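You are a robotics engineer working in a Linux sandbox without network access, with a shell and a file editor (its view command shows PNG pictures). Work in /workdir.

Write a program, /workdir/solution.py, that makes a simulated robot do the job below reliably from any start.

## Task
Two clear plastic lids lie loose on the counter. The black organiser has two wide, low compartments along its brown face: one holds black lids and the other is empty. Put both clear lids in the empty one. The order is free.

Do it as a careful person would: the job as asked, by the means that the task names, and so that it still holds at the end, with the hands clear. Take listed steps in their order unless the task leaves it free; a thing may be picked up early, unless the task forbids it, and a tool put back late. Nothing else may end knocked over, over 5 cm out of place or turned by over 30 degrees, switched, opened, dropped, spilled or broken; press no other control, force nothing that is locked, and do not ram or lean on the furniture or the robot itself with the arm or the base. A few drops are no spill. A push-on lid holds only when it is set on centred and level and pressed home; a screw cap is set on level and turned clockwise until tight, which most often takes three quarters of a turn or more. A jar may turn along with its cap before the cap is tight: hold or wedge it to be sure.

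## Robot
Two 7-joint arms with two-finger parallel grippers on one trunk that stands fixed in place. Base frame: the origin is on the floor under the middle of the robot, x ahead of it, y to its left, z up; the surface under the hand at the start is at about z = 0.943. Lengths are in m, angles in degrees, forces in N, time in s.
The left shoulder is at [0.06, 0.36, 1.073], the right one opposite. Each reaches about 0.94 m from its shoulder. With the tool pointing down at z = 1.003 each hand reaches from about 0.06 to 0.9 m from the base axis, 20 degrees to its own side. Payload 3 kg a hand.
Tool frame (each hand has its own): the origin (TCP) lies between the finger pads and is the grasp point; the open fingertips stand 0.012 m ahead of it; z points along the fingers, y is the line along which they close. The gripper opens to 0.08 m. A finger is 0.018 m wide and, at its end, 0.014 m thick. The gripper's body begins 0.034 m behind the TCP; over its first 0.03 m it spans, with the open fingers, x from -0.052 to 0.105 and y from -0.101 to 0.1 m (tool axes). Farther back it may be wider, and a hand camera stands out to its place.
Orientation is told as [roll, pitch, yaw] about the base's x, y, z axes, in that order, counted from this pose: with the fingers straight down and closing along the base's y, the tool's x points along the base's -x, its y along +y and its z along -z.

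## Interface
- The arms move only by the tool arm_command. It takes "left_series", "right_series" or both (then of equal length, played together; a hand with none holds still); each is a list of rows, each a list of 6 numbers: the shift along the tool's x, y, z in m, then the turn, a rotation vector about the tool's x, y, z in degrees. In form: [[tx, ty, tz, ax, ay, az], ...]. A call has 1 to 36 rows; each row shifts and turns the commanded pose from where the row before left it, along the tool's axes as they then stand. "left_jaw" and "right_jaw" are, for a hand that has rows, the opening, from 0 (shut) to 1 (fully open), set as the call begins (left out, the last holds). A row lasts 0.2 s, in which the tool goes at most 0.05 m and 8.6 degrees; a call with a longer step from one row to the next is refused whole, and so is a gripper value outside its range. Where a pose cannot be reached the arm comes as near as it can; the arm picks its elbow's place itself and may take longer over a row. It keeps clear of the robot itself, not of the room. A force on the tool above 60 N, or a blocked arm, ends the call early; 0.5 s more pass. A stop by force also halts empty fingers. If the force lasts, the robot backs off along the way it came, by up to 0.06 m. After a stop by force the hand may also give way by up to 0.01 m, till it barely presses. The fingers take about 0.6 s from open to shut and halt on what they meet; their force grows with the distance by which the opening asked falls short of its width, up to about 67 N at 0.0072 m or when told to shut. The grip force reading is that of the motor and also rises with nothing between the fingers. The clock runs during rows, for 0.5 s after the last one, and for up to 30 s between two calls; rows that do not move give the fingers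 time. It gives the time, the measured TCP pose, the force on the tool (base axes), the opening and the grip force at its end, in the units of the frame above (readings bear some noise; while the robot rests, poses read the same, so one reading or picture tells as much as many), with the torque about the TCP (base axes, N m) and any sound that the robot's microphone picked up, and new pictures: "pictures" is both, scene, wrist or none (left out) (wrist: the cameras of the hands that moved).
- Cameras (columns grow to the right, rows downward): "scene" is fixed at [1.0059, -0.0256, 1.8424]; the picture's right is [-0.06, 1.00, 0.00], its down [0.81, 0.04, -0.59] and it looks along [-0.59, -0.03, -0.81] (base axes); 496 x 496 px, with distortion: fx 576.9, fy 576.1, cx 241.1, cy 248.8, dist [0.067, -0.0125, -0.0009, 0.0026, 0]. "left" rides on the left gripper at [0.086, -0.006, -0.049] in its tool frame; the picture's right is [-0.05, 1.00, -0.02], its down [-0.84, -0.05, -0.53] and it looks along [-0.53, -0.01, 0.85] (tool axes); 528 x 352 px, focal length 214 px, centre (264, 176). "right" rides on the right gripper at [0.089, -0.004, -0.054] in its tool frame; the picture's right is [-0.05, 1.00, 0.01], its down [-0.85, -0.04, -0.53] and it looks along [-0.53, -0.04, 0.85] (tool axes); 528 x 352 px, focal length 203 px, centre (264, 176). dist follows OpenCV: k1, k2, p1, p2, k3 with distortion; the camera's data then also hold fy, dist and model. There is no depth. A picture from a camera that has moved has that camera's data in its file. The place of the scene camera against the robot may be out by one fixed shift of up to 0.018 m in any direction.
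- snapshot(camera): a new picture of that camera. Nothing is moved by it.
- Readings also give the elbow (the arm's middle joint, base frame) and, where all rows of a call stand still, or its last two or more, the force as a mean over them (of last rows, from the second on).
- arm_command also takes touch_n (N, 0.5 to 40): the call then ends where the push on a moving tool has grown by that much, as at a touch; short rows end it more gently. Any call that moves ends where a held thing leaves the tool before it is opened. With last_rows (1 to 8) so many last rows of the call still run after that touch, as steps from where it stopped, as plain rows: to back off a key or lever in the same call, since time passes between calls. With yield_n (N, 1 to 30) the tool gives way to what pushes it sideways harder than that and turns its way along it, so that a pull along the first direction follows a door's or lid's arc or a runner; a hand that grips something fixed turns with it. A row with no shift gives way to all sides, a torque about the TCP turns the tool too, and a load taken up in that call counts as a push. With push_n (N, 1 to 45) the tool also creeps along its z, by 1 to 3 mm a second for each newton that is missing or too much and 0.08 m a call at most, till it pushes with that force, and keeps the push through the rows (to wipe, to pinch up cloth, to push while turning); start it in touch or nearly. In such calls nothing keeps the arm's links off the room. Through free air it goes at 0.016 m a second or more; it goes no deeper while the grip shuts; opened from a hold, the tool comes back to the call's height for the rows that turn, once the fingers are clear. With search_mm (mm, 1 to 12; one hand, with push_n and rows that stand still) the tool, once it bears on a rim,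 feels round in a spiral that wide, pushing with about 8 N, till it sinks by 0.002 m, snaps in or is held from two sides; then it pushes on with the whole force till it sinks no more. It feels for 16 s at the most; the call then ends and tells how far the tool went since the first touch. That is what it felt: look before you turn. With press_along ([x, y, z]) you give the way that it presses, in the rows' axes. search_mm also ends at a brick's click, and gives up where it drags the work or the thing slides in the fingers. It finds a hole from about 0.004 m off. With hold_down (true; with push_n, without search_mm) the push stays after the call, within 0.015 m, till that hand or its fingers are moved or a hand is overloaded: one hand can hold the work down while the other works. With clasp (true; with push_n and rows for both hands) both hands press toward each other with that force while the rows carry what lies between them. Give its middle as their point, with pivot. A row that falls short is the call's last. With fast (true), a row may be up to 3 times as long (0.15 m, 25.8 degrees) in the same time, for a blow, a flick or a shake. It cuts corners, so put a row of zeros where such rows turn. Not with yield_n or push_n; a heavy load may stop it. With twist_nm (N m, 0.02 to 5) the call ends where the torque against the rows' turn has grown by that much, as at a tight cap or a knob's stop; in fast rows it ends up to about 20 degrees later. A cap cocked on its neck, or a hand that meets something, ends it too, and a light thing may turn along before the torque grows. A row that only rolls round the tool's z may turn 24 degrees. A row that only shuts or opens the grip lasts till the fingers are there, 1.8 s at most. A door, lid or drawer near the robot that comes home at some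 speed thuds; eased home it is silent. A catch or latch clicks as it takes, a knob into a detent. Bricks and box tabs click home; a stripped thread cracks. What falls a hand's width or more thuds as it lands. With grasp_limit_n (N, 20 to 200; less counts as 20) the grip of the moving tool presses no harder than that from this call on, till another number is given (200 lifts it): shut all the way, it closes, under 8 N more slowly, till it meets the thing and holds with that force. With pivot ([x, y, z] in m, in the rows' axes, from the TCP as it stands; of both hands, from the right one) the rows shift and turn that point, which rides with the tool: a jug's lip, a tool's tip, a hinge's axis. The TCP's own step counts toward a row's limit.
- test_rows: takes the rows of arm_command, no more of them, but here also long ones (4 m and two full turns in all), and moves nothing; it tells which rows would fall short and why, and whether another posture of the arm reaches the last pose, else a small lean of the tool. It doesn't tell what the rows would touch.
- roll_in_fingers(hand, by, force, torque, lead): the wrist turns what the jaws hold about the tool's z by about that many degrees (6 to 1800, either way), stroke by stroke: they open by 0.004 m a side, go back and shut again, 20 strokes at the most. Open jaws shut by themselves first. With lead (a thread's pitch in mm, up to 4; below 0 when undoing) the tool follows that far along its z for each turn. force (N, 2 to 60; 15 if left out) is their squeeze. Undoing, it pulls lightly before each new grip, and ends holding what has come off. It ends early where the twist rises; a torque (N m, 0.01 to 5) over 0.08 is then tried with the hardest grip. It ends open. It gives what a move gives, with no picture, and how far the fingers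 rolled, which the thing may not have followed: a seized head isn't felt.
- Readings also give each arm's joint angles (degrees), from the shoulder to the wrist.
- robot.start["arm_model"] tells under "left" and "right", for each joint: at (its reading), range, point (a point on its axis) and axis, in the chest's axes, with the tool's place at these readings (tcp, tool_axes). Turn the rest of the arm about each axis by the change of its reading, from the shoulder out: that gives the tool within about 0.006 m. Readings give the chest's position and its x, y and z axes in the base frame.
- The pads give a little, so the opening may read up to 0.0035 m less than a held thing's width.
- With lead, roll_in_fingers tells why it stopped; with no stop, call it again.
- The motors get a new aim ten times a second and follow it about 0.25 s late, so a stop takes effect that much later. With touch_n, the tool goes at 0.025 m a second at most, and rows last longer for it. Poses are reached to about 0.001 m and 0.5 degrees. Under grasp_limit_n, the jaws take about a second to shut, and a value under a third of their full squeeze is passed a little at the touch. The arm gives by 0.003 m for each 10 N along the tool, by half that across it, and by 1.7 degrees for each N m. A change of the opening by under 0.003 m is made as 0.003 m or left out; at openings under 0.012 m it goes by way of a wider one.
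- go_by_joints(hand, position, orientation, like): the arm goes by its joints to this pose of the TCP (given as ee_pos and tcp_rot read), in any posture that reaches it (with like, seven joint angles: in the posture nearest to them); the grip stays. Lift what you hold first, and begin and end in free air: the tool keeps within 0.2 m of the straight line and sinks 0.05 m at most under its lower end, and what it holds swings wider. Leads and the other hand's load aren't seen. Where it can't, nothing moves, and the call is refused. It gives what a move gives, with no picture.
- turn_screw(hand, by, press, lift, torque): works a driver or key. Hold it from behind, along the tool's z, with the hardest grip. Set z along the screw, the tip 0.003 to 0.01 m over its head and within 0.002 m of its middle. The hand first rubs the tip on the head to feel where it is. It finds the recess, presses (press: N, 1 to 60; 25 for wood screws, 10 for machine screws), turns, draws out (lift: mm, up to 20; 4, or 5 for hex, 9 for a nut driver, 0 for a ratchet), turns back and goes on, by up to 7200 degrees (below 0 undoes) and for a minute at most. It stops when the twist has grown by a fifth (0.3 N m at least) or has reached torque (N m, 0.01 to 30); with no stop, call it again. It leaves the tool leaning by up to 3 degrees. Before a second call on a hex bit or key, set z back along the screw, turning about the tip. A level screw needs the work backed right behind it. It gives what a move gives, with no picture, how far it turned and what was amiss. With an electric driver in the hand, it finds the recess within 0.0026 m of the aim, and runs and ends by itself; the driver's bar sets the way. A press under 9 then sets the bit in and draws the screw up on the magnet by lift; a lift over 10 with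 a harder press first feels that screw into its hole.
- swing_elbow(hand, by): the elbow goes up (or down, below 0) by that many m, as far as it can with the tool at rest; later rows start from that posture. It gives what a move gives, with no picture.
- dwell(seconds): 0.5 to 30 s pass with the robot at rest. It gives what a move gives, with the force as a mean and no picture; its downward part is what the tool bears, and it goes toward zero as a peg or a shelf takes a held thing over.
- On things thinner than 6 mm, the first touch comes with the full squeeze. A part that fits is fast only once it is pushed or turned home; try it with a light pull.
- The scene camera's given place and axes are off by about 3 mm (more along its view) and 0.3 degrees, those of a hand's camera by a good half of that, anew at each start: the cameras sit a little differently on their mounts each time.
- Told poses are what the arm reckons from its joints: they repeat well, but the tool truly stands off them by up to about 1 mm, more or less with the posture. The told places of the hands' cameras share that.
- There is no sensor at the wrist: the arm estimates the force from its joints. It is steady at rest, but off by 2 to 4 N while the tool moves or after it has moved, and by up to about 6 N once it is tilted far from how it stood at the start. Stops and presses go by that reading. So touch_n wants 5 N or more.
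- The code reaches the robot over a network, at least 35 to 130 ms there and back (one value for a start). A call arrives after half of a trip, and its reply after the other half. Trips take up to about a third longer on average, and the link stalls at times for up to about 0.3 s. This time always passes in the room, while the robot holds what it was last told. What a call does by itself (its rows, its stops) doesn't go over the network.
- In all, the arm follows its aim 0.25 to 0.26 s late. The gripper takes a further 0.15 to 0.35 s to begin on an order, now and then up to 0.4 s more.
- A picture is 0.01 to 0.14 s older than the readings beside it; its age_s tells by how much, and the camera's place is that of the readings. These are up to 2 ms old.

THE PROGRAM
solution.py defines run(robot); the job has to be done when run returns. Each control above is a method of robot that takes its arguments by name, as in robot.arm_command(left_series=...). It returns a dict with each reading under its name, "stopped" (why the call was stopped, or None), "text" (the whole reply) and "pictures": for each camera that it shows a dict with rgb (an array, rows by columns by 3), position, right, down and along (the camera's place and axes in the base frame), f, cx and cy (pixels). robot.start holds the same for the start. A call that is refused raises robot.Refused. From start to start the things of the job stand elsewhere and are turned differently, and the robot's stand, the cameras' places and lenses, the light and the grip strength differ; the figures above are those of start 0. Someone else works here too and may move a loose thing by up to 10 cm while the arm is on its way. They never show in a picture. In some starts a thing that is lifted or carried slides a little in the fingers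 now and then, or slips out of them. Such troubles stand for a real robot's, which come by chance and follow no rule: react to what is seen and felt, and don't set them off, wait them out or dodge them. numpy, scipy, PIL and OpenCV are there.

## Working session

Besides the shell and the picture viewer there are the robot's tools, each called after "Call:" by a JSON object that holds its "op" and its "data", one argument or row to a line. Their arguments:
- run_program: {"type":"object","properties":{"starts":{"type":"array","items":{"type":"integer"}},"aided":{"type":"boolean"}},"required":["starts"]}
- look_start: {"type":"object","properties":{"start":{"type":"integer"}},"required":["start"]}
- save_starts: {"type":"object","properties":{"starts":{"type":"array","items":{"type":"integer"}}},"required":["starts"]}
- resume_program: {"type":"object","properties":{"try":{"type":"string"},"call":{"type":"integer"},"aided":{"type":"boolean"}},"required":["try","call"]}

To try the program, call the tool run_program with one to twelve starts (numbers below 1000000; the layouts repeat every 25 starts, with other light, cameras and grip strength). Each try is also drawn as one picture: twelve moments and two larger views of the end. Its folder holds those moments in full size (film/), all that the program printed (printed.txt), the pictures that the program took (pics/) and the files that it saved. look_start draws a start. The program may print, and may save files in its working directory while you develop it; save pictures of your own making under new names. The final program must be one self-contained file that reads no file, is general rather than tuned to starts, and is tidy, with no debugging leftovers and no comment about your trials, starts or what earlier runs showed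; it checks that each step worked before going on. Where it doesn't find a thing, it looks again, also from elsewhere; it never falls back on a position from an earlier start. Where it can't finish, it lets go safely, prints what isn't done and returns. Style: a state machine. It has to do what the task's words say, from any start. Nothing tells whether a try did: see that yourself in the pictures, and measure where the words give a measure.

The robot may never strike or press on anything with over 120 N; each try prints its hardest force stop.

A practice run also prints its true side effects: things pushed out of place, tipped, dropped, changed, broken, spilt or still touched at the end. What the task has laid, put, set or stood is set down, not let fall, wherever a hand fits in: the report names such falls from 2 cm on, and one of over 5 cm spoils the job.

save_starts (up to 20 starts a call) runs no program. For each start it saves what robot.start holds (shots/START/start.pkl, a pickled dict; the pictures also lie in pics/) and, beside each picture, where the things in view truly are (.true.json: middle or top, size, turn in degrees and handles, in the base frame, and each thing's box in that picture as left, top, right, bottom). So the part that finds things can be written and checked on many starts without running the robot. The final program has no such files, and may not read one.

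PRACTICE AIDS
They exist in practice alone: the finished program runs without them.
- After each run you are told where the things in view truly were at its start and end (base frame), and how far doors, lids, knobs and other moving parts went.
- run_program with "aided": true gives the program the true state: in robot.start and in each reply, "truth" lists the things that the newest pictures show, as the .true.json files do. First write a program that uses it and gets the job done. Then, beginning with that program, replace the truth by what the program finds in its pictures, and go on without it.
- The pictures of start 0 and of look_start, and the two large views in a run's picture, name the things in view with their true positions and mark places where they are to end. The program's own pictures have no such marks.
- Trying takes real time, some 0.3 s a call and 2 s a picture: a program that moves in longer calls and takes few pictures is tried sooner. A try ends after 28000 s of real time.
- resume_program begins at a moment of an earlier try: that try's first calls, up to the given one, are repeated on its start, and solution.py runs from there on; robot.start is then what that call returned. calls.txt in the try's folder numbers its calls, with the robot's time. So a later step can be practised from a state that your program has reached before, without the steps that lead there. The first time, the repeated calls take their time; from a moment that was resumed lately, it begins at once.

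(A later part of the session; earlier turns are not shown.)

```bash
cd /workdir && cat main.py dev.txt > solution.py && wc -l main.py && sed -n 1,420p main.py
```

```text
1145 main.py
"""Puts the two clear lids into the empty front compartment of the black organiser.

A lid is wider than the gripper opens. So it is slid until it overhangs the counter's edge,
pinched there by its faces, stood in the compartment against the front wall, and eased flat
with a fingertip through the notch in that wall. Lengths are in m and angles in degrees.
"""
import heapq
import itertools
from collections import namedtuple
from functools import cached_property

import cv2
import numpy as np
from scipy.spatial.transform import Rotation

SIDE = {"left": 1, "right": -1}
UP = np.array([0.0, 0.0, 1.0])
DOWN = np.diag([-1.0, 1.0, -1.0])       # tool axes with the fingers straight down
FULL_OPENING = 0.08
FINGERTIP = 0.012                       # ahead of the TCP
FINGER_HALF_WIDTH = 0.009
LONGEST_STRETCH = 0.712                 # shoulder to wrist
TOUCH_N = 8
ROUGH_COUNTER_Z = 0.943                 # only the middle of the search for the real height

LID_COUNT = 2
LID_RADIUS = 0.0485
LID_HEIGHT = 0.019
LID_RINGS = ((0.0485, 0.001), (0.0439, 0.0065), (0.0394, 0.012), (0.0315, 0.019), (0.0112, 0.0185))
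LID_SEEN = 0.24                         # least ring score that counts as a lid
LID_STILL_THERE = 0.14                  # the same, where one was seen just before
LID_DISTINCT = 0.45                     # the same, against the black of the compartment
EDGE_INSET = 0.010                      # of an overhanging lid's centre
PINCH_RADIUS = 0.027                    # from the TCP to the centre of a held lid
PINCH_HEIGHT = 0.017                    # of the TCP over the rim of a held lid
PINCH_OPENING = 0.052
HELD_WIDTH = (0.0015, 0.0065)

FACE_HALF_WIDTH = 0.134
FACE_HEIGHT = 0.056
NOTCH_HEIGHT = 0.0385
BAY_OFFSET = 0.067                      # from the middle of the face to that of a compartment
WALL = 0.004
CARRYING = 62                           # slope of a lid on its way
STEEP, SHALLOW = 51, 38                 # slope of a lid stood on the floor, or on another lid


# ---------------------------------------------------------------- geometry

def turn(axis, angle):
    return Rotation.from_euler(axis, angle, degrees=True).as_matrix()


def unit(vectors):
    return vectors / (np.linalg.norm(vectors, axis=-1, keepdims=True) + 1e-12)


def apart(a, b):
    """Distance as seen from above."""
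    return np.linalg.norm((a - b)[..., :2], axis=-1)


def grid(*axes):
    return np.stack(np.meshgrid(*axes, indexing="ij"), -1).reshape(-1, len(axes)).astype(float)


def search(score, start, spans, steps, rounds=3):
    """Maximises score(rows of parameters) on ever finer grids; gives the best row and its score."""
    best, spans, steps = (np.array(a, float) for a in (start, spans, steps))
    for _ in range(rounds):
        counts = np.round(spans / steps)
        rows = best + grid(*[np.arange(-n, n + 1) * step for n, step in zip(counts, steps)])
        scores = np.concatenate([score(rows[i:i + 1000]) for i in range(0, len(rows), 1000)])
        best, spans, steps = rows[scores.argmax()], np.minimum(spans, steps), steps / 2
    return best, float(scores.max())


def peaks(scores, points, count, spacing):
    """The best (score, point) pairs of a map that keep a spacing from each other."""
    scores, found = scores.copy(), []
    for _ in range(count):
        at = np.unravel_index(scores.argmax(), scores.shape)
        found.append((float(scores[at]), points[at]))
        scores[apart(points, points[at]) < spacing] = -1
    return found


def outline(segments, count=6):
    """Points, tangents and outward normals along (start, end, outward) segments."""
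    start, end, outward = (np.array(part, float) for part in zip(*segments))
    return (np.linspace(start, end, count, axis=1).reshape(-1, 3),
            np.repeat(unit(end - start), count, 0), np.repeat(outward, count, 0))


class Frame:
    """A level frame on the counter: u away from the robot, v to its left, h up."""

    def __init__(self, origin, yaw):
        self.origin, self.yaw, self.axes = np.array(origin, float), yaw, turn("z", yaw)
        self.ahead = self.axes[:, 0]

    def world(self, local):
        return self.origin + np.asarray(local) @ self.axes.T

    def local(self, world):
        return (world - self.origin) @ self.axes


def tool_pose(reply, hand):
    return np.array(reply[hand + "_ee_pos"], float), turn("xyz", reply[hand + "_tcp_rot"]) @ DOWN


def pinch_axes(hand, yaw, slope):
    """Tool axes that close on a lid's faces, with the camera on the hand's own side."""
    side = SIDE[hand]
    return turn("z", yaw) @ turn("y", slope) @ np.array([[0, 0, 1.0], [side, 0, 0], [0, side, 0]])


def held_foot(hand):
    """The far end of a held lid's rim, in tool axes."""
    return np.array([0, -SIDE[hand] * PINCH_HEIGHT, PINCH_RADIUS + LID_RADIUS - 0.001])


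def stretch(hand, position, axes):
    """The distance from shoulder to wrist that a tool pose asks for."""
    reach = position - 0.207 * axes[:, 2] - [0.06, 0.36 * SIDE[hand], 1.073]
    along = reach @ axes[:, 2]
    return np.hypot(along, np.sqrt(max(reach @ reach - along ** 2, 0)) - 0.088)


# ---------------------------------------------------------------- pictures

def slopes(image, floor):
    """The gradient, scaled so that strong and weak edges count alike."""
    gx, gy = cv2.Sobel(image, -1, 1, 0) / 8, cv2.Sobel(image, -1, 0, 1) / 8
    return np.dstack([gx, gy]) / (cv2.dilate(np.hypot(gx, gy), np.ones((7, 7))) + floor)[..., None]


def ridges(image):
    """Thin bright lines: strength (0 to 1) times cos and sin of twice their normal's angle."""
    cos = cv2.Sobel(image, -1, 0, 2, ksize=1) - cv2.Sobel(image, -1, 2, 0, ksize=1)
    sin = -cv2.Sobel(image, -1, 1, 1) / 2
    size = np.hypot(cos, sin)
    return np.dstack([cos, sin]) / np.hypot(size, 3 * np.median(size) + 0.01)[..., None]


def sample(image, pixels):
    return cv2.remap(image, pixels, None, cv2.INTER_LINEAR)


class View:
    """A picture of a hand's camera; shift corrects the camera's place, in tool axes."""

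    def __init__(self, reply, hand, shift):
        picture = reply["pictures"][hand]
        self.tcp, self.tool = tool_pose(reply, hand)
        self.origin = picture["position"] + self.tool @ shift
        self.axes = np.array([picture["right"], picture["down"], picture["along"]])
        self.focal, self.centre = picture["f"], np.array([picture["cx"], picture["cy"]]) - 0.5
        self.rgb = cv2.GaussianBlur(np.asarray(picture["rgb"], np.float32), (0, 0), 1.0)
        self.half_opening = reply[hand + "_grip_width"] / 2

    def project(self, points):
        local = (points - self.origin) @ self.axes.T
        pixels = self.focal * local[..., :2] / np.maximum(local[..., 2:], 0.005) + self.centre
        return pixels.astype(np.float32)

    @cached_property
    def clear(self):
        """1 where the fingers do not hide the room."""
        mask = np.ones(self.rgb.shape[:2], np.float32)
        profile = ((-0.002, 0.012), (0.017, 0.012), (-0.002, -0.04), (0.033, -0.04))
        for side in (1, -1):
            corners = np.array([[x, side * (self.half_opening + y), z]
                                for x in (-0.012, 0.012) for y, z in profile])
            pixels = self.project(self.tcp + corners @ self.tool.T)
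            cv2.fillConvexPoly(mask, cv2.convexHull(pixels.astype(np.int32)), 0)
        return mask

    @cached_property
    def tones(self):
        """Colours relative to the counter's."""
        colours = self.rgb[:220:3, ::3].reshape(-1, 3)
        light = colours.sum(1)
        return self.rgb / (np.median(colours[light >= 0.5 * np.percentile(light, 90)], 0) + 1)

    @cached_property
    def brown(self):
        red, blue = self.tones[..., 0], self.tones[..., 2]
        return np.clip((red - blue) / (red + 0.25) / 0.3, 0, 1) * self.clear

    @cached_property
    def black(self):
        return np.clip((0.5 - self.tones.max(2)) / 0.25, 0, 1) * self.clear

    @cached_property
    def off_brown(self):
        return slopes(self.tones[..., 2] - self.tones[..., 0], 0.015) * self.clear[..., None]

    @cached_property
    def off_dark(self):
        return slopes(self.rgb.mean(2), 1.5)

    @cached_property
    def bright_lines(self):
        return ridges(self.rgb @ np.float32([0.2, 0.3, 0.5]))

    @cached_property
    def broad_lines(self):
        """The bright lines, widened for a coarse search."""
        grey = self.rgb.mean(2)
        crests = self.bright_lines * (grey > cv2.GaussianBlur(grey, (0, 0), 1.5))[..., None]
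        return cv2.GaussianBlur(crests, (0, 0), 1.6)

    @cached_property
    def pale_lines(self):
        """Lines that are less yellow than their surroundings, as clear plastic is on the counter."""
        return ridges(self.rgb @ np.float32([-0.45, -0.25, 1]))

    @cached_property
    def texture(self):
        return cv2.GaussianBlur((self.bright_lines ** 2).sum(2), (0, 0), 1.5)

    def line_score(self, layer, points, tangents):
        """How well each row of model points follows the lines of a layer."""
        pixels = self.project(points)
        tx, ty = np.moveaxis(unit(self.project(points + 0.001 * tangents) - pixels), -1, 0)
        ridge, seen = sample(getattr(self, layer), pixels), sample(self.clear, pixels)
        match = ridge[..., 0] * (ty * ty - tx * tx) - 2 * ridge[..., 1] * tx * ty
        return (match * seen).mean(1) / np.maximum(seen.mean(1), 0.65)

    def edge_score(self, gradient, points, tangents, outward):
        """How well the gradient points outward at each model point."""
        pixels = self.project(points)
        normal = unit(self.project(points + 0.001 * tangents) - pixels)[..., ::-1] * [1, -1]
        normal *= np.sign(((self.project(points + 0.001 * outward) - pixels) * normal).sum(-1))[..., None]
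        return (cv2.remap(gradient, pixels, None, cv2.INTER_CUBIC) * normal).sum(-1)


def agreed(views, layer, points):
    """The least value of a layer over the nearest views of each point; glare drops out of it."""
    values, ranges = [], []
    for view in views:
        pixels = view.project(points)
        seen = sample(view.clear, pixels) > 0.99
        values.append(np.where(seen, sample(getattr(view, layer), pixels), np.nan))
        ranges.append(np.where(seen, apart(points, view.origin), np.inf))
    nearest = np.argsort(ranges, 0)[:3]
    return np.nan_to_num(np.fmin.reduce(np.take_along_axis(np.array(values), nearest, 0)))


def camera_shift(views):
    """The error in a camera's told place, from where the open finger pads appear."""
    segments = []
    for side in (1, -1):
        inner, middle, outer = (side * (views[0].half_opening + y) for y in (0.0025, 0.007, 0.0088))
        segments += [([0.0088, outer, -0.005], [0.0088, outer, 0.006], [0, side, 0]),
                     ([0.0088, inner, 0.0076], [0.0088, middle, 0.0076], [0, 0, 1]),
                     ([-0.0088, inner, -0.0067], [-0.0088, middle, -0.0067], [-1, 0, 0])]
    points, tangents, outward = outline(segments)

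    def score(shifts):
        fits = [view.edge_score(view.off_dark, view.tcp + (points - shifts[:, None]) @ view.tool.T,
                                tangents @ view.tool.T, outward @ view.tool.T).mean(1) for view in views]
        return np.mean(fits, 0) - 1000 * (shifts ** 2).sum(1)

    shift, fit = search(score, [0, 0, 0], [0.007] * 3, [0.0007] * 3)
    return shift if fit > 0.4 else np.zeros(3)


# ---------------------------------------------------------------- finding things

def face_outline():
    half, top = FACE_HALF_WIDTH, FACE_HEIGHT
    segments = [([0, -0.025, top], [0, 0.025, top], UP)]
    for side in (1, -1):
        notch = side * BAY_OFFSET
        segments += [([0, side * 0.005, 0], [0, side * 0.06, 0], -UP),
                     ([0, side * 0.07, 0], [0, side * 0.128, 0], -UP),
                     ([0, side * half, 0.005], [0, side * half, 0.05], [0, side, 0]),
                     ([0, side * 0.105, top], [0, side * 0.13, top], UP),
                     ([0, notch - 0.024, NOTCH_HEIGHT], [0, notch + 0.024, NOTCH_HEIGHT], UP)]
        segments += [([0, notch + k * 0.029, 0.042], [0, notch + k * 0.032, 0.053], [0, -k, 0]) for k in (1, -1)]
    return outline(segments, 5)


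def yawed(points, poses):
    """Model points turned by each (x, y, z, yaw) row."""
    return points @ turn("z", poses[:, 3:]).transpose(0, 2, 1)


def refit_organiser(views, guess, height_span=0.0):
    """The frame at the foot of the brown face, near a guess; None if the face is not there."""
    points, tangents, outward = face_outline()

    def score(poses):
        model = yawed(points, poses) + poses[:, None, :3], yawed(tangents, poses), yawed(outward, poses)
        seen = np.mean([sample(view.clear, view.project(model[0])).mean(1) for view in views], 0)
        return np.mean([view.edge_score(view.off_brown, *model).mean(1) for view in views], 0) / np.maximum(seen, 0.5)

    span = 0.012 + height_span / 2
    pose, fit = search(score, [*guess.origin, guess.yaw], [span, span, height_span, 6], [0.003, 0.004, 0.003, 1.5], 4)
    return Frame(pose[:3], pose[3]) if fit > 0.35 else None


def find_organiser(views, height, height_span=0.0):
    """Searches the counter for a brown face with black behind it and neither around it."""
    across = np.linspace(-0.12, 0.12, 7)
    parts = (grid([0], across, [0.012, 0.03]), grid([0.04, 0.09], across, [0.05]),
             np.vstack([grid([-0.025], across, [0]), grid([0], [-0.16, 0.16], [0, 0.02, 0.04])]))

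    def score(poses):
        face, inside, around = (yawed(part, poses) + poses[:, None, :3] for part in parts)
        return np.mean([sample(view.brown, view.project(face)).mean(1)
                        * sample(view.black, view.project(inside)).mean(1)
                        * (1 - sample(np.maximum(view.brown, view.black), view.project(around)).mean(1))
                        for view in views], 0)

    pose, _ = search(score, [0.72, 0, height, 0], [0.3, 0.4, 0, 48], [0.015, 0.02, 1, 8])
    return refit_organiser(views, Frame(pose[:3], pose[3]), height_span)


def find_empty_side(views, organiser):
    """1 if the left compartment is the empty one, -1 if the right one is, None if unclear."""
    detail = {1: [], -1: []}
    for view, side in itertools.product(views, detail):
        column = grid(np.linspace(0.035, 0.095, 9), side * np.linspace(0.045, 0.095, 9), [0.06, 0.08, 0.1])
        pixels, grey = view.project(organiser.world(column)[None]), view.tones.mean(2)
        contrast = sample(abs(grey - cv2.GaussianBlur(grey, (0, 0), 2.5)), pixels)
        detail[side].extend(contrast[sample(view.clear, pixels) > 0.99])
    if not (detail[1] and detail[-1]):
        return None
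    ratio = np.log((np.median(detail[-1]) + 1e-4) / (np.median(detail[1]) + 1e-4))
    return int(np.sign(ratio)) if abs(ratio) > 0.25 else None


def find_edge(views, height):
    """The counter's edge: the farthest long line that runs across in front of the robot."""
    places, yaws, ys = np.arange(0.16, 0.52, 0.002), np.arange(-16, 16.1, 0.5), np.linspace(-0.35, 0.35, 60)
    lines = grid(places, yaws)
    points = np.stack(np.broadcast_arrays(lines[:, :1] - np.tan(np.radians(lines[:, 1:])) * ys, ys, height), -1)
    contrast = 0
    for view in views:
        near, far = view.project(points - [0.003, 0, 0]), view.project(points + [0.003, 0, 0])
        seen = sample(view.clear, near) * sample(view.clear, far) > 0.99
        tones = np.log(view.tones + 0.1)
        contrast += np.median(abs(sample(tones, near) - sample(tones, far)).mean(2) * seen, 1) / len(views)
    contrast = contrast.reshape(len(places), -1)
    best = contrast.max(1)
    for i in reversed(range(len(places))):
        if best[i] > 0.11 and best[i] == best[max(i - 3, 0):i + 4].max():
            return Frame([places[i], 0, height], yaws[contrast[i].argmax()])
    return None


def disc_scores(texture, cell):
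    """High where a lid-sized disc is full of lines and its surroundings are plain."""
    steps = np.arange(-round(0.066 / cell), round(0.066 / cell) + 1) * cell
    radius, sector = np.hypot(steps[:, None], steps), np.arctan2(steps[:, None], steps) * 4 // np.pi % 8

    def means(band):
        masks = [band & (sector == i) for i in range(8)]
        return np.sort([cv2.filter2D(texture, -1, m / m.sum(), borderType=cv2.BORDER_CONSTANT) for m in masks], 0)

    inside, outside = means((radius > 0.01) & (radius < LID_RADIUS)), means((radius > 0.055) & (radius < 0.066))
    return (inside[0] + inside.mean(0)) / 2 - outside[:6].mean(0)


Lid = namedtuple("Lid", "place upturned score")       # the place is that of its middle, on the ground


def ring_model(upturned, count=48):
    """Points and tangents of the bright rings of a lid that lies on its rim, or on its dome."""
    angles = np.arange(count) * 2 * np.pi / count
    cos, sin = np.cos(angles), np.sin(angles)
    rings = [np.c_[r * cos, r * sin, np.full(count, LID_HEIGHT - h if upturned else h)] for r, h in LID_RINGS]
    return np.vstack(rings), np.tile(np.c_[-sin, cos, np.zeros(count)], (len(rings), 1))


def fit_lid(views, guess, span, ways=(False, True), layer="pale_lines"):
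    """The level lid that fits the pictures best near a guess."""
    def fit(upturned):
        points, tangents = ring_model(upturned)
        place, score = search(
            lambda places: np.mean([view.line_score(layer, places[:, None] + points, tangents) for view in views], 0),
            guess, [span, span, 0.0036], [step, step, np.clip(span / 6, step, 0.003)])
        return Lid(np.append(place[:2], guess[2]), upturned, score)

    step = 0.001 if min(np.linalg.norm(view.origin - guess) for view in views) < 0.3 else 0.002
    return max(map(fit, ways), key=lambda lid: lid.score)


def find_lids_near(view, guess, span):
    """The lids that a close view shows around a guess, nearest first."""
    steps = np.arange(-span, span, 0.003)
    points = (guess + grid(steps, steps, [0])).reshape(len(steps), -1, 3)
    scores = disc_scores(agreed([view], "texture", points + 0.008 * UP), 0.003)
    lids = []
    for start in [guess] + [point for score, point in peaks(scores, points, 5, 0.02) if score > 0.1]:
        if not any(apart(start, lid.place) < 0.07 and lid.score > 2 * LID_SEEN for lid in lids):
            lids.append(fit_lid([view], start, 0.016))
    best = []
    for lid in sorted(lids, key=lambda lid: -lid.score):
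        if lid.score > LID_SEEN and all(apart(lid.place, other.place) > 0.07 for other in best):
            best.append(lid)
    return sorted(best, key=lambda lid: apart(lid.place, guess))


def find_leaning(view, organiser, side):
    """(u, v, slope) of a lid that leans on a wall of the compartment, or None."""
    def slope(poses):
        return np.hypot(poses[..., 3], poses[..., 4])

    def score(poses, layer="bright_lines", count=24):
        points, tangents = ring_model(False, count)
        tilts = Rotation.from_rotvec(np.c_[poses[:, 3:], np.zeros(len(poses))], degrees=True).as_matrix()
        axes = (organiser.axes @ tilts).transpose(0, 2, 1)
        middles = organiser.world(poses[:, :3] + LID_RADIUS * np.outer(np.sin(np.radians(slope(poses))), UP))
        return view.line_score(layer, middles[:, None] + points @ axes, tangents @ axes) * (slope(poses) > 19)
```

```bash
cd /workdir && sed -n 420,800p main.py
```

```text
    # Each pose holds u, v, the height of the lid's foot, and its tilt about u and about v.
    poses = grid(np.arange(0.012, 0.085, 0.004), side * np.arange(0.017, 0.11, 0.004), [WALL, WALL + LID_HEIGHT],
                 np.arange(-60, 61, 8), np.arange(-16, 65, 8))
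    poses = poses[abs(slope(poses) - 44) < 24]
    rough = np.concatenate([score(part, "broad_lines", 12) for part in np.array_split(poses, 50)])
    steps = [0.002, 0.002, 0.002, 3, 3]
    pose, fit = max((search(score, start, steps, steps) for start in poses[np.argsort(-rough)[:40]]),
                    key=lambda found: found[1])
    return (pose[0], pose[1], slope(pose)) if fit > LID_DISTINCT else None


def haze(view, place, backdrop):
    """How much the clear plastic at a place lightens the black behind it; each lid adds to it."""
    patch, grey = grid(*[np.linspace(-0.025, 0.025, 15)] * 2, [0.012])[None], view.tones.mean(2)
    return np.percentile(sample(grey, view.project(place + patch)), 25) - np.median(sample(grey, view.project(backdrop + patch)))


class CounterMap:
    """What the survey shows on the counter: likely lids, best first, and other clutter."""

    CELL = 0.003
    CORNER = np.array([-0.06, -0.75])

    def __init__(self, views, edge, organiser):
        self.edge = edge
        local = grid(np.arange(260), np.arange(500), [0]).reshape(260, 500, 3) * self.CELL + [*self.CORNER, 0]
        self.points = edge.world(local)
        texture = agreed(views, "texture", self.points + 0.008 * UP)
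        coloured = cv2.blur(agreed(views, "brown", self.points), (25, 25))
        self.open_counter = (local[..., 0] > 0) & (organiser_gap(organiser, self.points) > 0.035)
        scores = np.where(self.open_counter & (abs(self.points[..., 1]) < 0.55) & (self.points[..., 0] < 0.95),
                          disc_scores(texture, self.CELL) - coloured, -1)
        ranked = [(fit_lid(sorted(views, key=lambda view: apart(view.origin, point))[:3], point, 0.01).score + 0.3 * score, point)
                  for score, point in peaks(scores, self.points, 7, 0.08) if score > 0.1]
        self.candidates = [point for score, point in sorted(ranked, key=lambda entry: -entry[0]) if score > 0.19]
        marks = (cv2.GaussianBlur(texture, (0, 0), 2) > np.median(texture[self.open_counter]) + 0.08).astype(np.uint8)
        seams = cv2.morphologyEx(cv2.morphologyEx(marks, cv2.MORPH_OPEN, np.ones((70, 1))), cv2.MORPH_TOPHAT, np.ones((1, 18)))
        self.marks = marks > cv2.dilate(seams, np.ones((1, 7)))
        self.distance = None

    def note_lids(self, lids):
        """Takes every mark that is not one of these lids for clutter."""
        clutter = self.marks & self.open_counter & (self.edge.local(self.points)[..., 0] > 0.035)
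        for lid in lids:
            clutter &= apart(self.points, lid) > 0.07
        clutter = cv2.morphologyEx(clutter.astype(np.uint8), cv2.MORPH_OPEN, np.ones((5, 5)))
        self.distance = cv2.distanceTransform(1 - clutter, cv2.DIST_L2, 3) * self.CELL

    def clutter_gap(self, points):
        cells = ((self.edge.local(points)[..., :2] - self.CORNER) / self.CELL).astype(int)
        cells = np.clip(cells, 0, np.array(self.distance.shape) - 1)
        return self.distance[cells[..., 0], cells[..., 1]]


# ---------------------------------------------------------------- keeping clear, planning slides

def organiser_gap(organiser, points):
    """Level distance from the organiser's square footprint."""
    offset = abs(organiser.local(points)[..., :2] - [FACE_HALF_WIDTH, 0]) - FACE_HALF_WIDTH
    return np.linalg.norm(np.maximum(offset, 0), axis=-1)


def headroom(organiser, empty_side, points, margin):
    """Least height of the points over the organiser and its contents, all widened by a margin."""
    u, v, h = np.moveaxis(organiser.local(points), -1, 0)
    top = np.where(u + margin > 0.15, 0.22, FACE_HEIGHT + 0.57 * np.maximum(u + margin, 0))
    on_stack = np.hypot(u - 0.06, v + 0.076 * empty_side) < 0.05 + margin
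    top = np.where(on_stack, np.maximum(top, 0.106), top)
    return np.where(organiser_gap(organiser, points) < margin, h - top, 1).min()


def fingertips(opening):
    return grid([-FINGER_HALF_WIDTH, 0, FINGER_HALF_WIDTH],
                [side * (opening / 2 + y) for side in (1, -1) for y in (0, 0.007, 0.014)], [FINGERTIP])


HAND_BODY = np.vstack([
    grid([-0.02, 0.02], np.linspace(-0.101, 0.101, 13), [-0.034]),
    grid([-0.033, 0.033], np.linspace(-0.101, 0.101, 9), [-0.066]),
    grid([-0.053], np.linspace(-0.04, 0.04, 5), [-0.042]),
    grid([0.07, 0.11], [-0.028, 0, 0.028], [-0.045]),
    grid([-0.05, 0, 0.05], [-0.05, 0, 0.05], [-0.11])])

# Ways to stand behind a lid. The first cradles it between both fingers and steers it exactly;
# the others are for short moves out of tight or distant places.
Stance = namedtuple("Stance", "opening twist lean longest cost")
CRADLE = Stance(0.044, 0, 0, 0.5, 0.0)
STANCES = (CRADLE, Stance(0.044, 0, 18, 0.1, 0.3), Stance(0.072, 0, 20, 0.06, 0.6),
           Stance(0.072, 180, -33, 0.1, 2.5),
           *(Stance(0.0, twist, lean, 0.035, 0.9) for twist in (90, -90, 45, -45) for lean in (0, 18)))


class Slide:
    """One straight push of a lid from start to end."""

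    def __init__(self, stance, start, end):
        self.stance, self.start, self.end = stance, start, end
        self.way, self.length = unit(end - start), apart(end, start)
        self.heading = np.degrees(np.arctan2(-self.way[1], -self.way[0]))
        self.axes = turn("z", self.heading + stance.twist) @ turn("y", -stance.lean) @ DOWN
        self.tips = fingertips(stance.opening) @ self.axes.T
        along, across = self.tips @ self.way, self.tips @ np.cross(UP, self.way)
        meets = abs(across) < LID_RADIUS
        lead = (along[meets] + np.sqrt(LID_RADIUS ** 2 - across[meets] ** 2)).max() - 0.0006
        self.offset = (0.003 - self.tips[:, 2].min()) * UP - lead * self.way
        self.first, self.last = start + self.offset - 0.008 * self.way, end + self.offset

    def within_reach(self, hand):
        return all(stretch(hand, place, self.axes) < LONGEST_STRETCH - 0.004
                   for place in (self.first, self.first + 0.08 * UP, self.last))


class SlidePlanner:
    """Best-first search for slides that bring a lid to one of the pinching places."""

    def __init__(self, counter, edge, organiser, empty_side, goals, barred):
        self.counter, self.edge, self.organiser, self.empty_side = counter, edge, organiser, empty_side
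        self.goals, self.barred = goals, barred

    def cost(self, slide, others):
        """What a slide costs, or None if it would touch something."""
        yaw = abs(slide.heading + (slide.stance.twist if abs(slide.stance.twist) < 180 else 0))
        if yaw > 106 or not any(slide.within_reach(hand) for hand in SIDE):
            return None
        if any(slide.stance == b.stance and apart(slide.start, b.start) < 0.01 and slide.way @ b.way > 0.99
               for b in self.barred):
            return None
        shares = np.linspace(0, 1, int(slide.length / 0.02) + 2)[:, None]
        track = slide.start + shares * (slide.end - slide.start)
        tcps = (slide.first + shares * (slide.last - slide.first))[:, None]
        tips, body = tcps + slide.tips, tcps + HAND_BODY @ slide.axes.T
        for gaps in [organiser_gap(self.organiser, track)] + [apart(track, o) - LID_RADIUS for o in others]:
            if gaps.min() < min(gaps[0] - 0.0005, LID_RADIUS + 0.015):
                return None
        if any(apart(tips, other).min() < LID_RADIUS + 0.006 for other in others):
            return None
        hand = np.concatenate([tips, body], 1)
        if headroom(self.organiser, self.empty_side, hand, 0.004) < 0.002:
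            return None
        tight = headroom(self.organiser, self.empty_side, hand, 0.011) < 0.004
        crowding = max(0.05 - self.counter.clutter_gap(hand).min(), 0)
        return 1 + slide.length + slide.stance.cost + 1.5 * tight + 60 * crowding + 0.6 * (yaw / 90) ** 4

    def moves(self, place):
        """(slide, extra cost, whether it arrives) for the slides worth trying from a place."""
        for goal, extra in self.goals:
            if 0.002 < apart(place, goal) < 0.2:
                yield Slide(CRADLE, place, goal), extra, True
        inset = self.edge.local(place)[0]
        ends = [goal + 0.125 * self.edge.ahead for goal, _ in self.goals]
        ends += [place - length * turn("z", self.edge.yaw + heading)[:, 0]
                 for heading in range(-150, 151, 15) for length in (0.03, 0.055, 0.095, 0.18)]
        for end in ends:
            if self.edge.local(end)[0] > min(inset - 0.001, 0.12):
                for stance in STANCES:
                    if 0.02 < apart(place, end) < stance.longest:
                        yield Slide(stance, place, end), 0, False

    def first_slide(self, lids):
        """The first slide of the cheapest way for any of the lids, or None."""
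        order, visited = itertools.count(), set()
        queue = [(0, next(order), 0, i, lid, None, False) for i, lid in enumerate(lids)]
        while queue and len(visited) < 60:
            _, _, spent, i, place, first, arrived = heapq.heappop(queue)
            if arrived:
                return first
            cell = (i, *np.round(place[:2] / 0.025))
            if cell in visited:
                continue
            visited.add(cell)
            for slide, extra, arrives in self.moves(place):
                cost = self.cost(slide, lids[:i] + lids[i + 1:])
                if cost is not None:
                    total = spent + cost + extra
                    left = min(apart(slide.end, goal) for goal, _ in self.goals)
                    estimate = 0 if arrives else 1.2 + 2 * left + (left >= 0.2)
                    heapq.heappush(queue, (total + estimate, next(order), total, i, slide.end, first or slide, arrives))
        return next((entry[5] for entry in sorted(queue) if entry[6]), None)


# ---------------------------------------------------------------- moving

class Interrupted(Exception):
    """A move was stopped or fell short."""


class Arm:
    """Moves one hand through poses of the base frame and keeps track of its commanded pose."""

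    def __init__(self, robot, hand):
        self.robot, self.hand, self.side = robot, hand, SIDE[hand]
        self.reply, self.shift, self.parked = robot.start, np.zeros(3), False
        self.position, self.axes = tool_pose(robot.start, hand)

    @property
    def width(self):
        return self.reply[self.hand + "_grip_width"]

    def view(self):
        return View(self.reply, self.hand, self.shift)

    def rows(self, poses, step=0.04):
        rows, position, axes = [], self.position, self.axes
        for next_position, next_axes in poses:
            spin = Rotation.from_matrix(axes.T @ next_axes).as_rotvec(degrees=True)
            count = int(max(np.linalg.norm(next_position - position) / step, np.linalg.norm(spin) / 7)) + 1
            for i in range(count):
                now = axes @ Rotation.from_rotvec(spin * i / count, degrees=True).as_matrix()
                rows.append((np.append(now.T @ (next_position - position), spin) / count).tolist())
            position, axes = next_position, next_axes
        return rows

    def arrive(self, reply, position, axes):
        """Notes where a move ended; True if that is where it was meant to."""
        self.reply, self.parked = reply, False
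        self.position, self.axes = tool_pose(reply, self.hand)
        spin = Rotation.from_matrix(self.axes.T @ axes).as_rotvec()
        if reply["stopped"] or np.linalg.norm(position - self.position) > 0.005 or np.linalg.norm(spin) > 0.05:
            return False
        self.position += 0.6 * (position - self.position)
        self.axes = self.axes @ Rotation.from_rotvec(0.6 * spin).as_matrix()
        return True

    def attempt(self, poses, step=0.04, opening=None, rest=0, look=False, **options):
        """Goes through (position, axes) poses; True if it got to the last one."""
        rows = self.rows(poses, step) + [[0.0] * 6] * max(rest, look)
        if opening is not None:
            options[self.hand + "_jaw"] = opening / FULL_OPENING
        for i in range(0, len(rows), 36):
            if look and i + 36 >= len(rows):
                options["pictures"] = "wrist"
            reply = self.robot.arm_command(**{self.hand + "_series": rows[i:i + 36]}, **options)
            if reply["stopped"]:
                break
        return self.arrive(reply, *poses[-1])

    def follow(self, poses, **options):
        if not self.attempt(poses, **options):
            raise Interrupted(self.reply["stopped"] or f"the {self.hand} hand fell short")

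    def move(self, position, axes=None, **options):
        self.follow([(position, self.axes if axes is None else axes)], **options)

    def grip(self, opening, rest=4, **options):
        self.move(self.position, opening=opening, rest=rest, **options)

    def feel(self, position):
        """Moves gently toward a position; True if it touched something on the way."""
        self.attempt([(position, self.axes)], step=0.004, touch_n=TOUCH_N)
        return bool(self.reply["stopped"])

    def can_follow(self, poses):
        rows = []
        for (position, axes), (next_position, next_axes) in zip([(self.position, self.axes)] + poses, poses):
            spin = Rotation.from_matrix(axes.T @ next_axes).as_rotvec(degrees=True)
            rows.append(np.append(axes.T @ (next_position - position), spin).tolist())
        return "fall short" not in self.robot.test_rows(**{self.hand + "_series": rows})["text"]

    def roll_over(self, angles=(180, -180)):
        """Rolls the hand half a turn about its fingers, by the first angle that the wrist allows."""
        for angle in angles:
            poses = [(self.position, self.axes @ turn("z", angle * share)) for share in (1 / 3, 2 / 3, 1)]
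            if self.can_follow(poses):
                self.follow(poses)
                return angle
        raise Interrupted(f"the {self.hand} hand cannot roll over")

    def swing(self, position, axes, like):
        """Changes the arm's posture to the one nearest to the given joint angles."""
        reply = self.robot.go_by_joints(
            hand=self.hand, position=position.tolist(),
            orientation=Rotation.from_matrix(axes @ DOWN).as_euler("xyz", degrees=True).tolist(),
            like=like)
        if not self.arrive(reply, position, axes) and reply["stopped"]:
            raise Interrupted(reply["stopped"])


# ---------------------------------------------------------------- the job

UPRIGHT_POSTURE = [0, -20, 0, 110, 0, 90, 0]
LEVEL_POSTURE = [85, 10, 0, 140, -95, 88, 60]
SURVEY_POSES = ((0.55, 0.2, 0), (0.36, 0.16, 10), (0.37, 0.45, 10))      # x, y to the side, pitch
SURVEY_SHIFTS = ((0, 0, 0), (0.04, 0.04, -0.03), (-0.04, -0.04, 0.03))
SURVEY_HEIGHT = ROUGH_COUNTER_Z + 0.34
PINCH_PLACES = (0.03, 0.09, 0.15)       # along the edge, away from the pinching arm's side
MOST_STEPS = 150
MOST_EMPTY_SURVEYS = 3
MOST_NUDGES = 4


class Job:
    """The state machine: each state is a method that returns the next one, or None at the end."""

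    def __init__(self, robot):
        self.robot = robot
        self.arms = {hand: Arm(robot, hand) for hand in SIDE}
        self.arm = self.arms["left"]    # the one at work; the other is parked
        self.organiser = self.empty_side = self.edge = self.counter = None
        self.measured = False           # counter height and edge are confirmed by touch
        self.lids = []                  # seen on the counter from close by
        self.guesses = []               # places still to look at
        self.barred = []                # slides that the arms cannot make
        self.doubted = None             # place at which a quick check did not show the lid
        self.way_back = None            # while a lid is held: poses that return it to the edge
        self.stowed = 0
        self.pile = None                # place of the lowest lid in the compartment
        self.pile_haze = 0.1
        self.leaning = None             # (u, v, slope) of a lid that leans in the compartment
        self.empty_surveys = self.nudges = 0

    def run(self):
        state = self.survey
        for _ in range(MOST_STEPS):
            try:
                state = state()
            except (Interrupted, self.robot.Refused) as trouble:
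                print(f"{state.__name__}: {trouble}")
                state = self.recover
            if state is None:
                break
        self.finish()

    # ------------------------------------------------------------ helpers

    @property
    def places(self):
        return [lid.place for lid in self.lids]

    def park(self, arm):
        if not arm.parked:
            x, y, pitch = SURVEY_POSES[-1]
            local = self.edge.local(arm.position)
            clear = self.edge.world([min(local[0], 0.15), local[1], 0.27])
            arm.attempt(self.route(arm, clear, arm.axes), opening=FULL_OPENING)
            arm.swing(np.array([x, y * arm.side, SURVEY_HEIGHT]), turn("y", pitch) @ DOWN, UPRIGHT_POSTURE)
            arm.parked = True

    def use(self, hand):
        if self.arm.hand != hand:
            self.park(self.arm)
            self.arm = self.arms[hand]
        return self.arm

    def route(self, arm, position, axes):
        """Poses that lead up, across over everything on the counter, and down to a pose."""
        spin = Rotation.from_matrix(arm.axes.T @ axes).as_rotvec()
        if apart(arm.position, position) < 0.015 and np.linalg.norm(spin) < 0.1:
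            return [(position, axes)]
        height, hand = self.edge.origin[2] + 0.14, np.vstack([HAND_BODY, fingertips(FULL_OPENING)])
        swept = np.array([np.append((arm.position + share * (position - arm.position))[:2], height)
                          + hand @ (arm.axes @ Rotation.from_rotvec(share * spin).as_matrix()).T
                          for share in np.linspace(0, 1, 20)])
        height += max(0.015 - headroom(self.organiser, self.empty_side, swept, 0.02), 0)
        return [(np.maximum(arm.position, [-9, -9, height]), arm.axes),
                (np.maximum(position, [-9, -9, height]), axes), (position, axes)]

    def unwind(self, arm, axes):
        """Makes a large turn of the hand by the joints, at the parking place."""
        if Rotation.from_matrix(arm.axes.T @ axes).magnitude() > np.radians(125):
            self.park(arm)
            arm.swing(arm.position, axes, UPRIGHT_POSTURE)

    def hands_for(self, place):
        """Both hands, the better placed one first."""
        return sorted(SIDE, key=lambda hand: -SIDE[hand] * place[1] - 0.2 * (hand == self.arm.hand and place[0] < 0.6))

    def free_spot(self):
        """A bare place on the counter, near the robot."""
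        spots = self.edge.world(grid(np.arange(0.05, 0.2, 0.02), np.arange(-0.24, 0.25, 0.02), [0]))
        room = [np.full(len(spots), 0.15), organiser_gap(self.organiser, spots), self.counter.clutter_gap(spots)]
        room += [apart(spots, guess) for guess in self.guesses]
        return spots[(np.min(room, 0) - 0.1 * apart(spots, self.edge.origin)).argmax()]

    def bay(self, u, h):
        """A point on the empty compartment's middle line."""
        return self.organiser.world([u, self.empty_side * BAY_OFFSET, h])

    def standing_pose(self, hand, slope, floor, least_depth=0.0):
        """Tool pose and yaw at which a held lid stands just inside the compartment's front wall."""
        depth = max(WALL + 0.006 + (FACE_HEIGHT - floor - 0.002) / np.tan(np.radians(slope)), least_depth)
```

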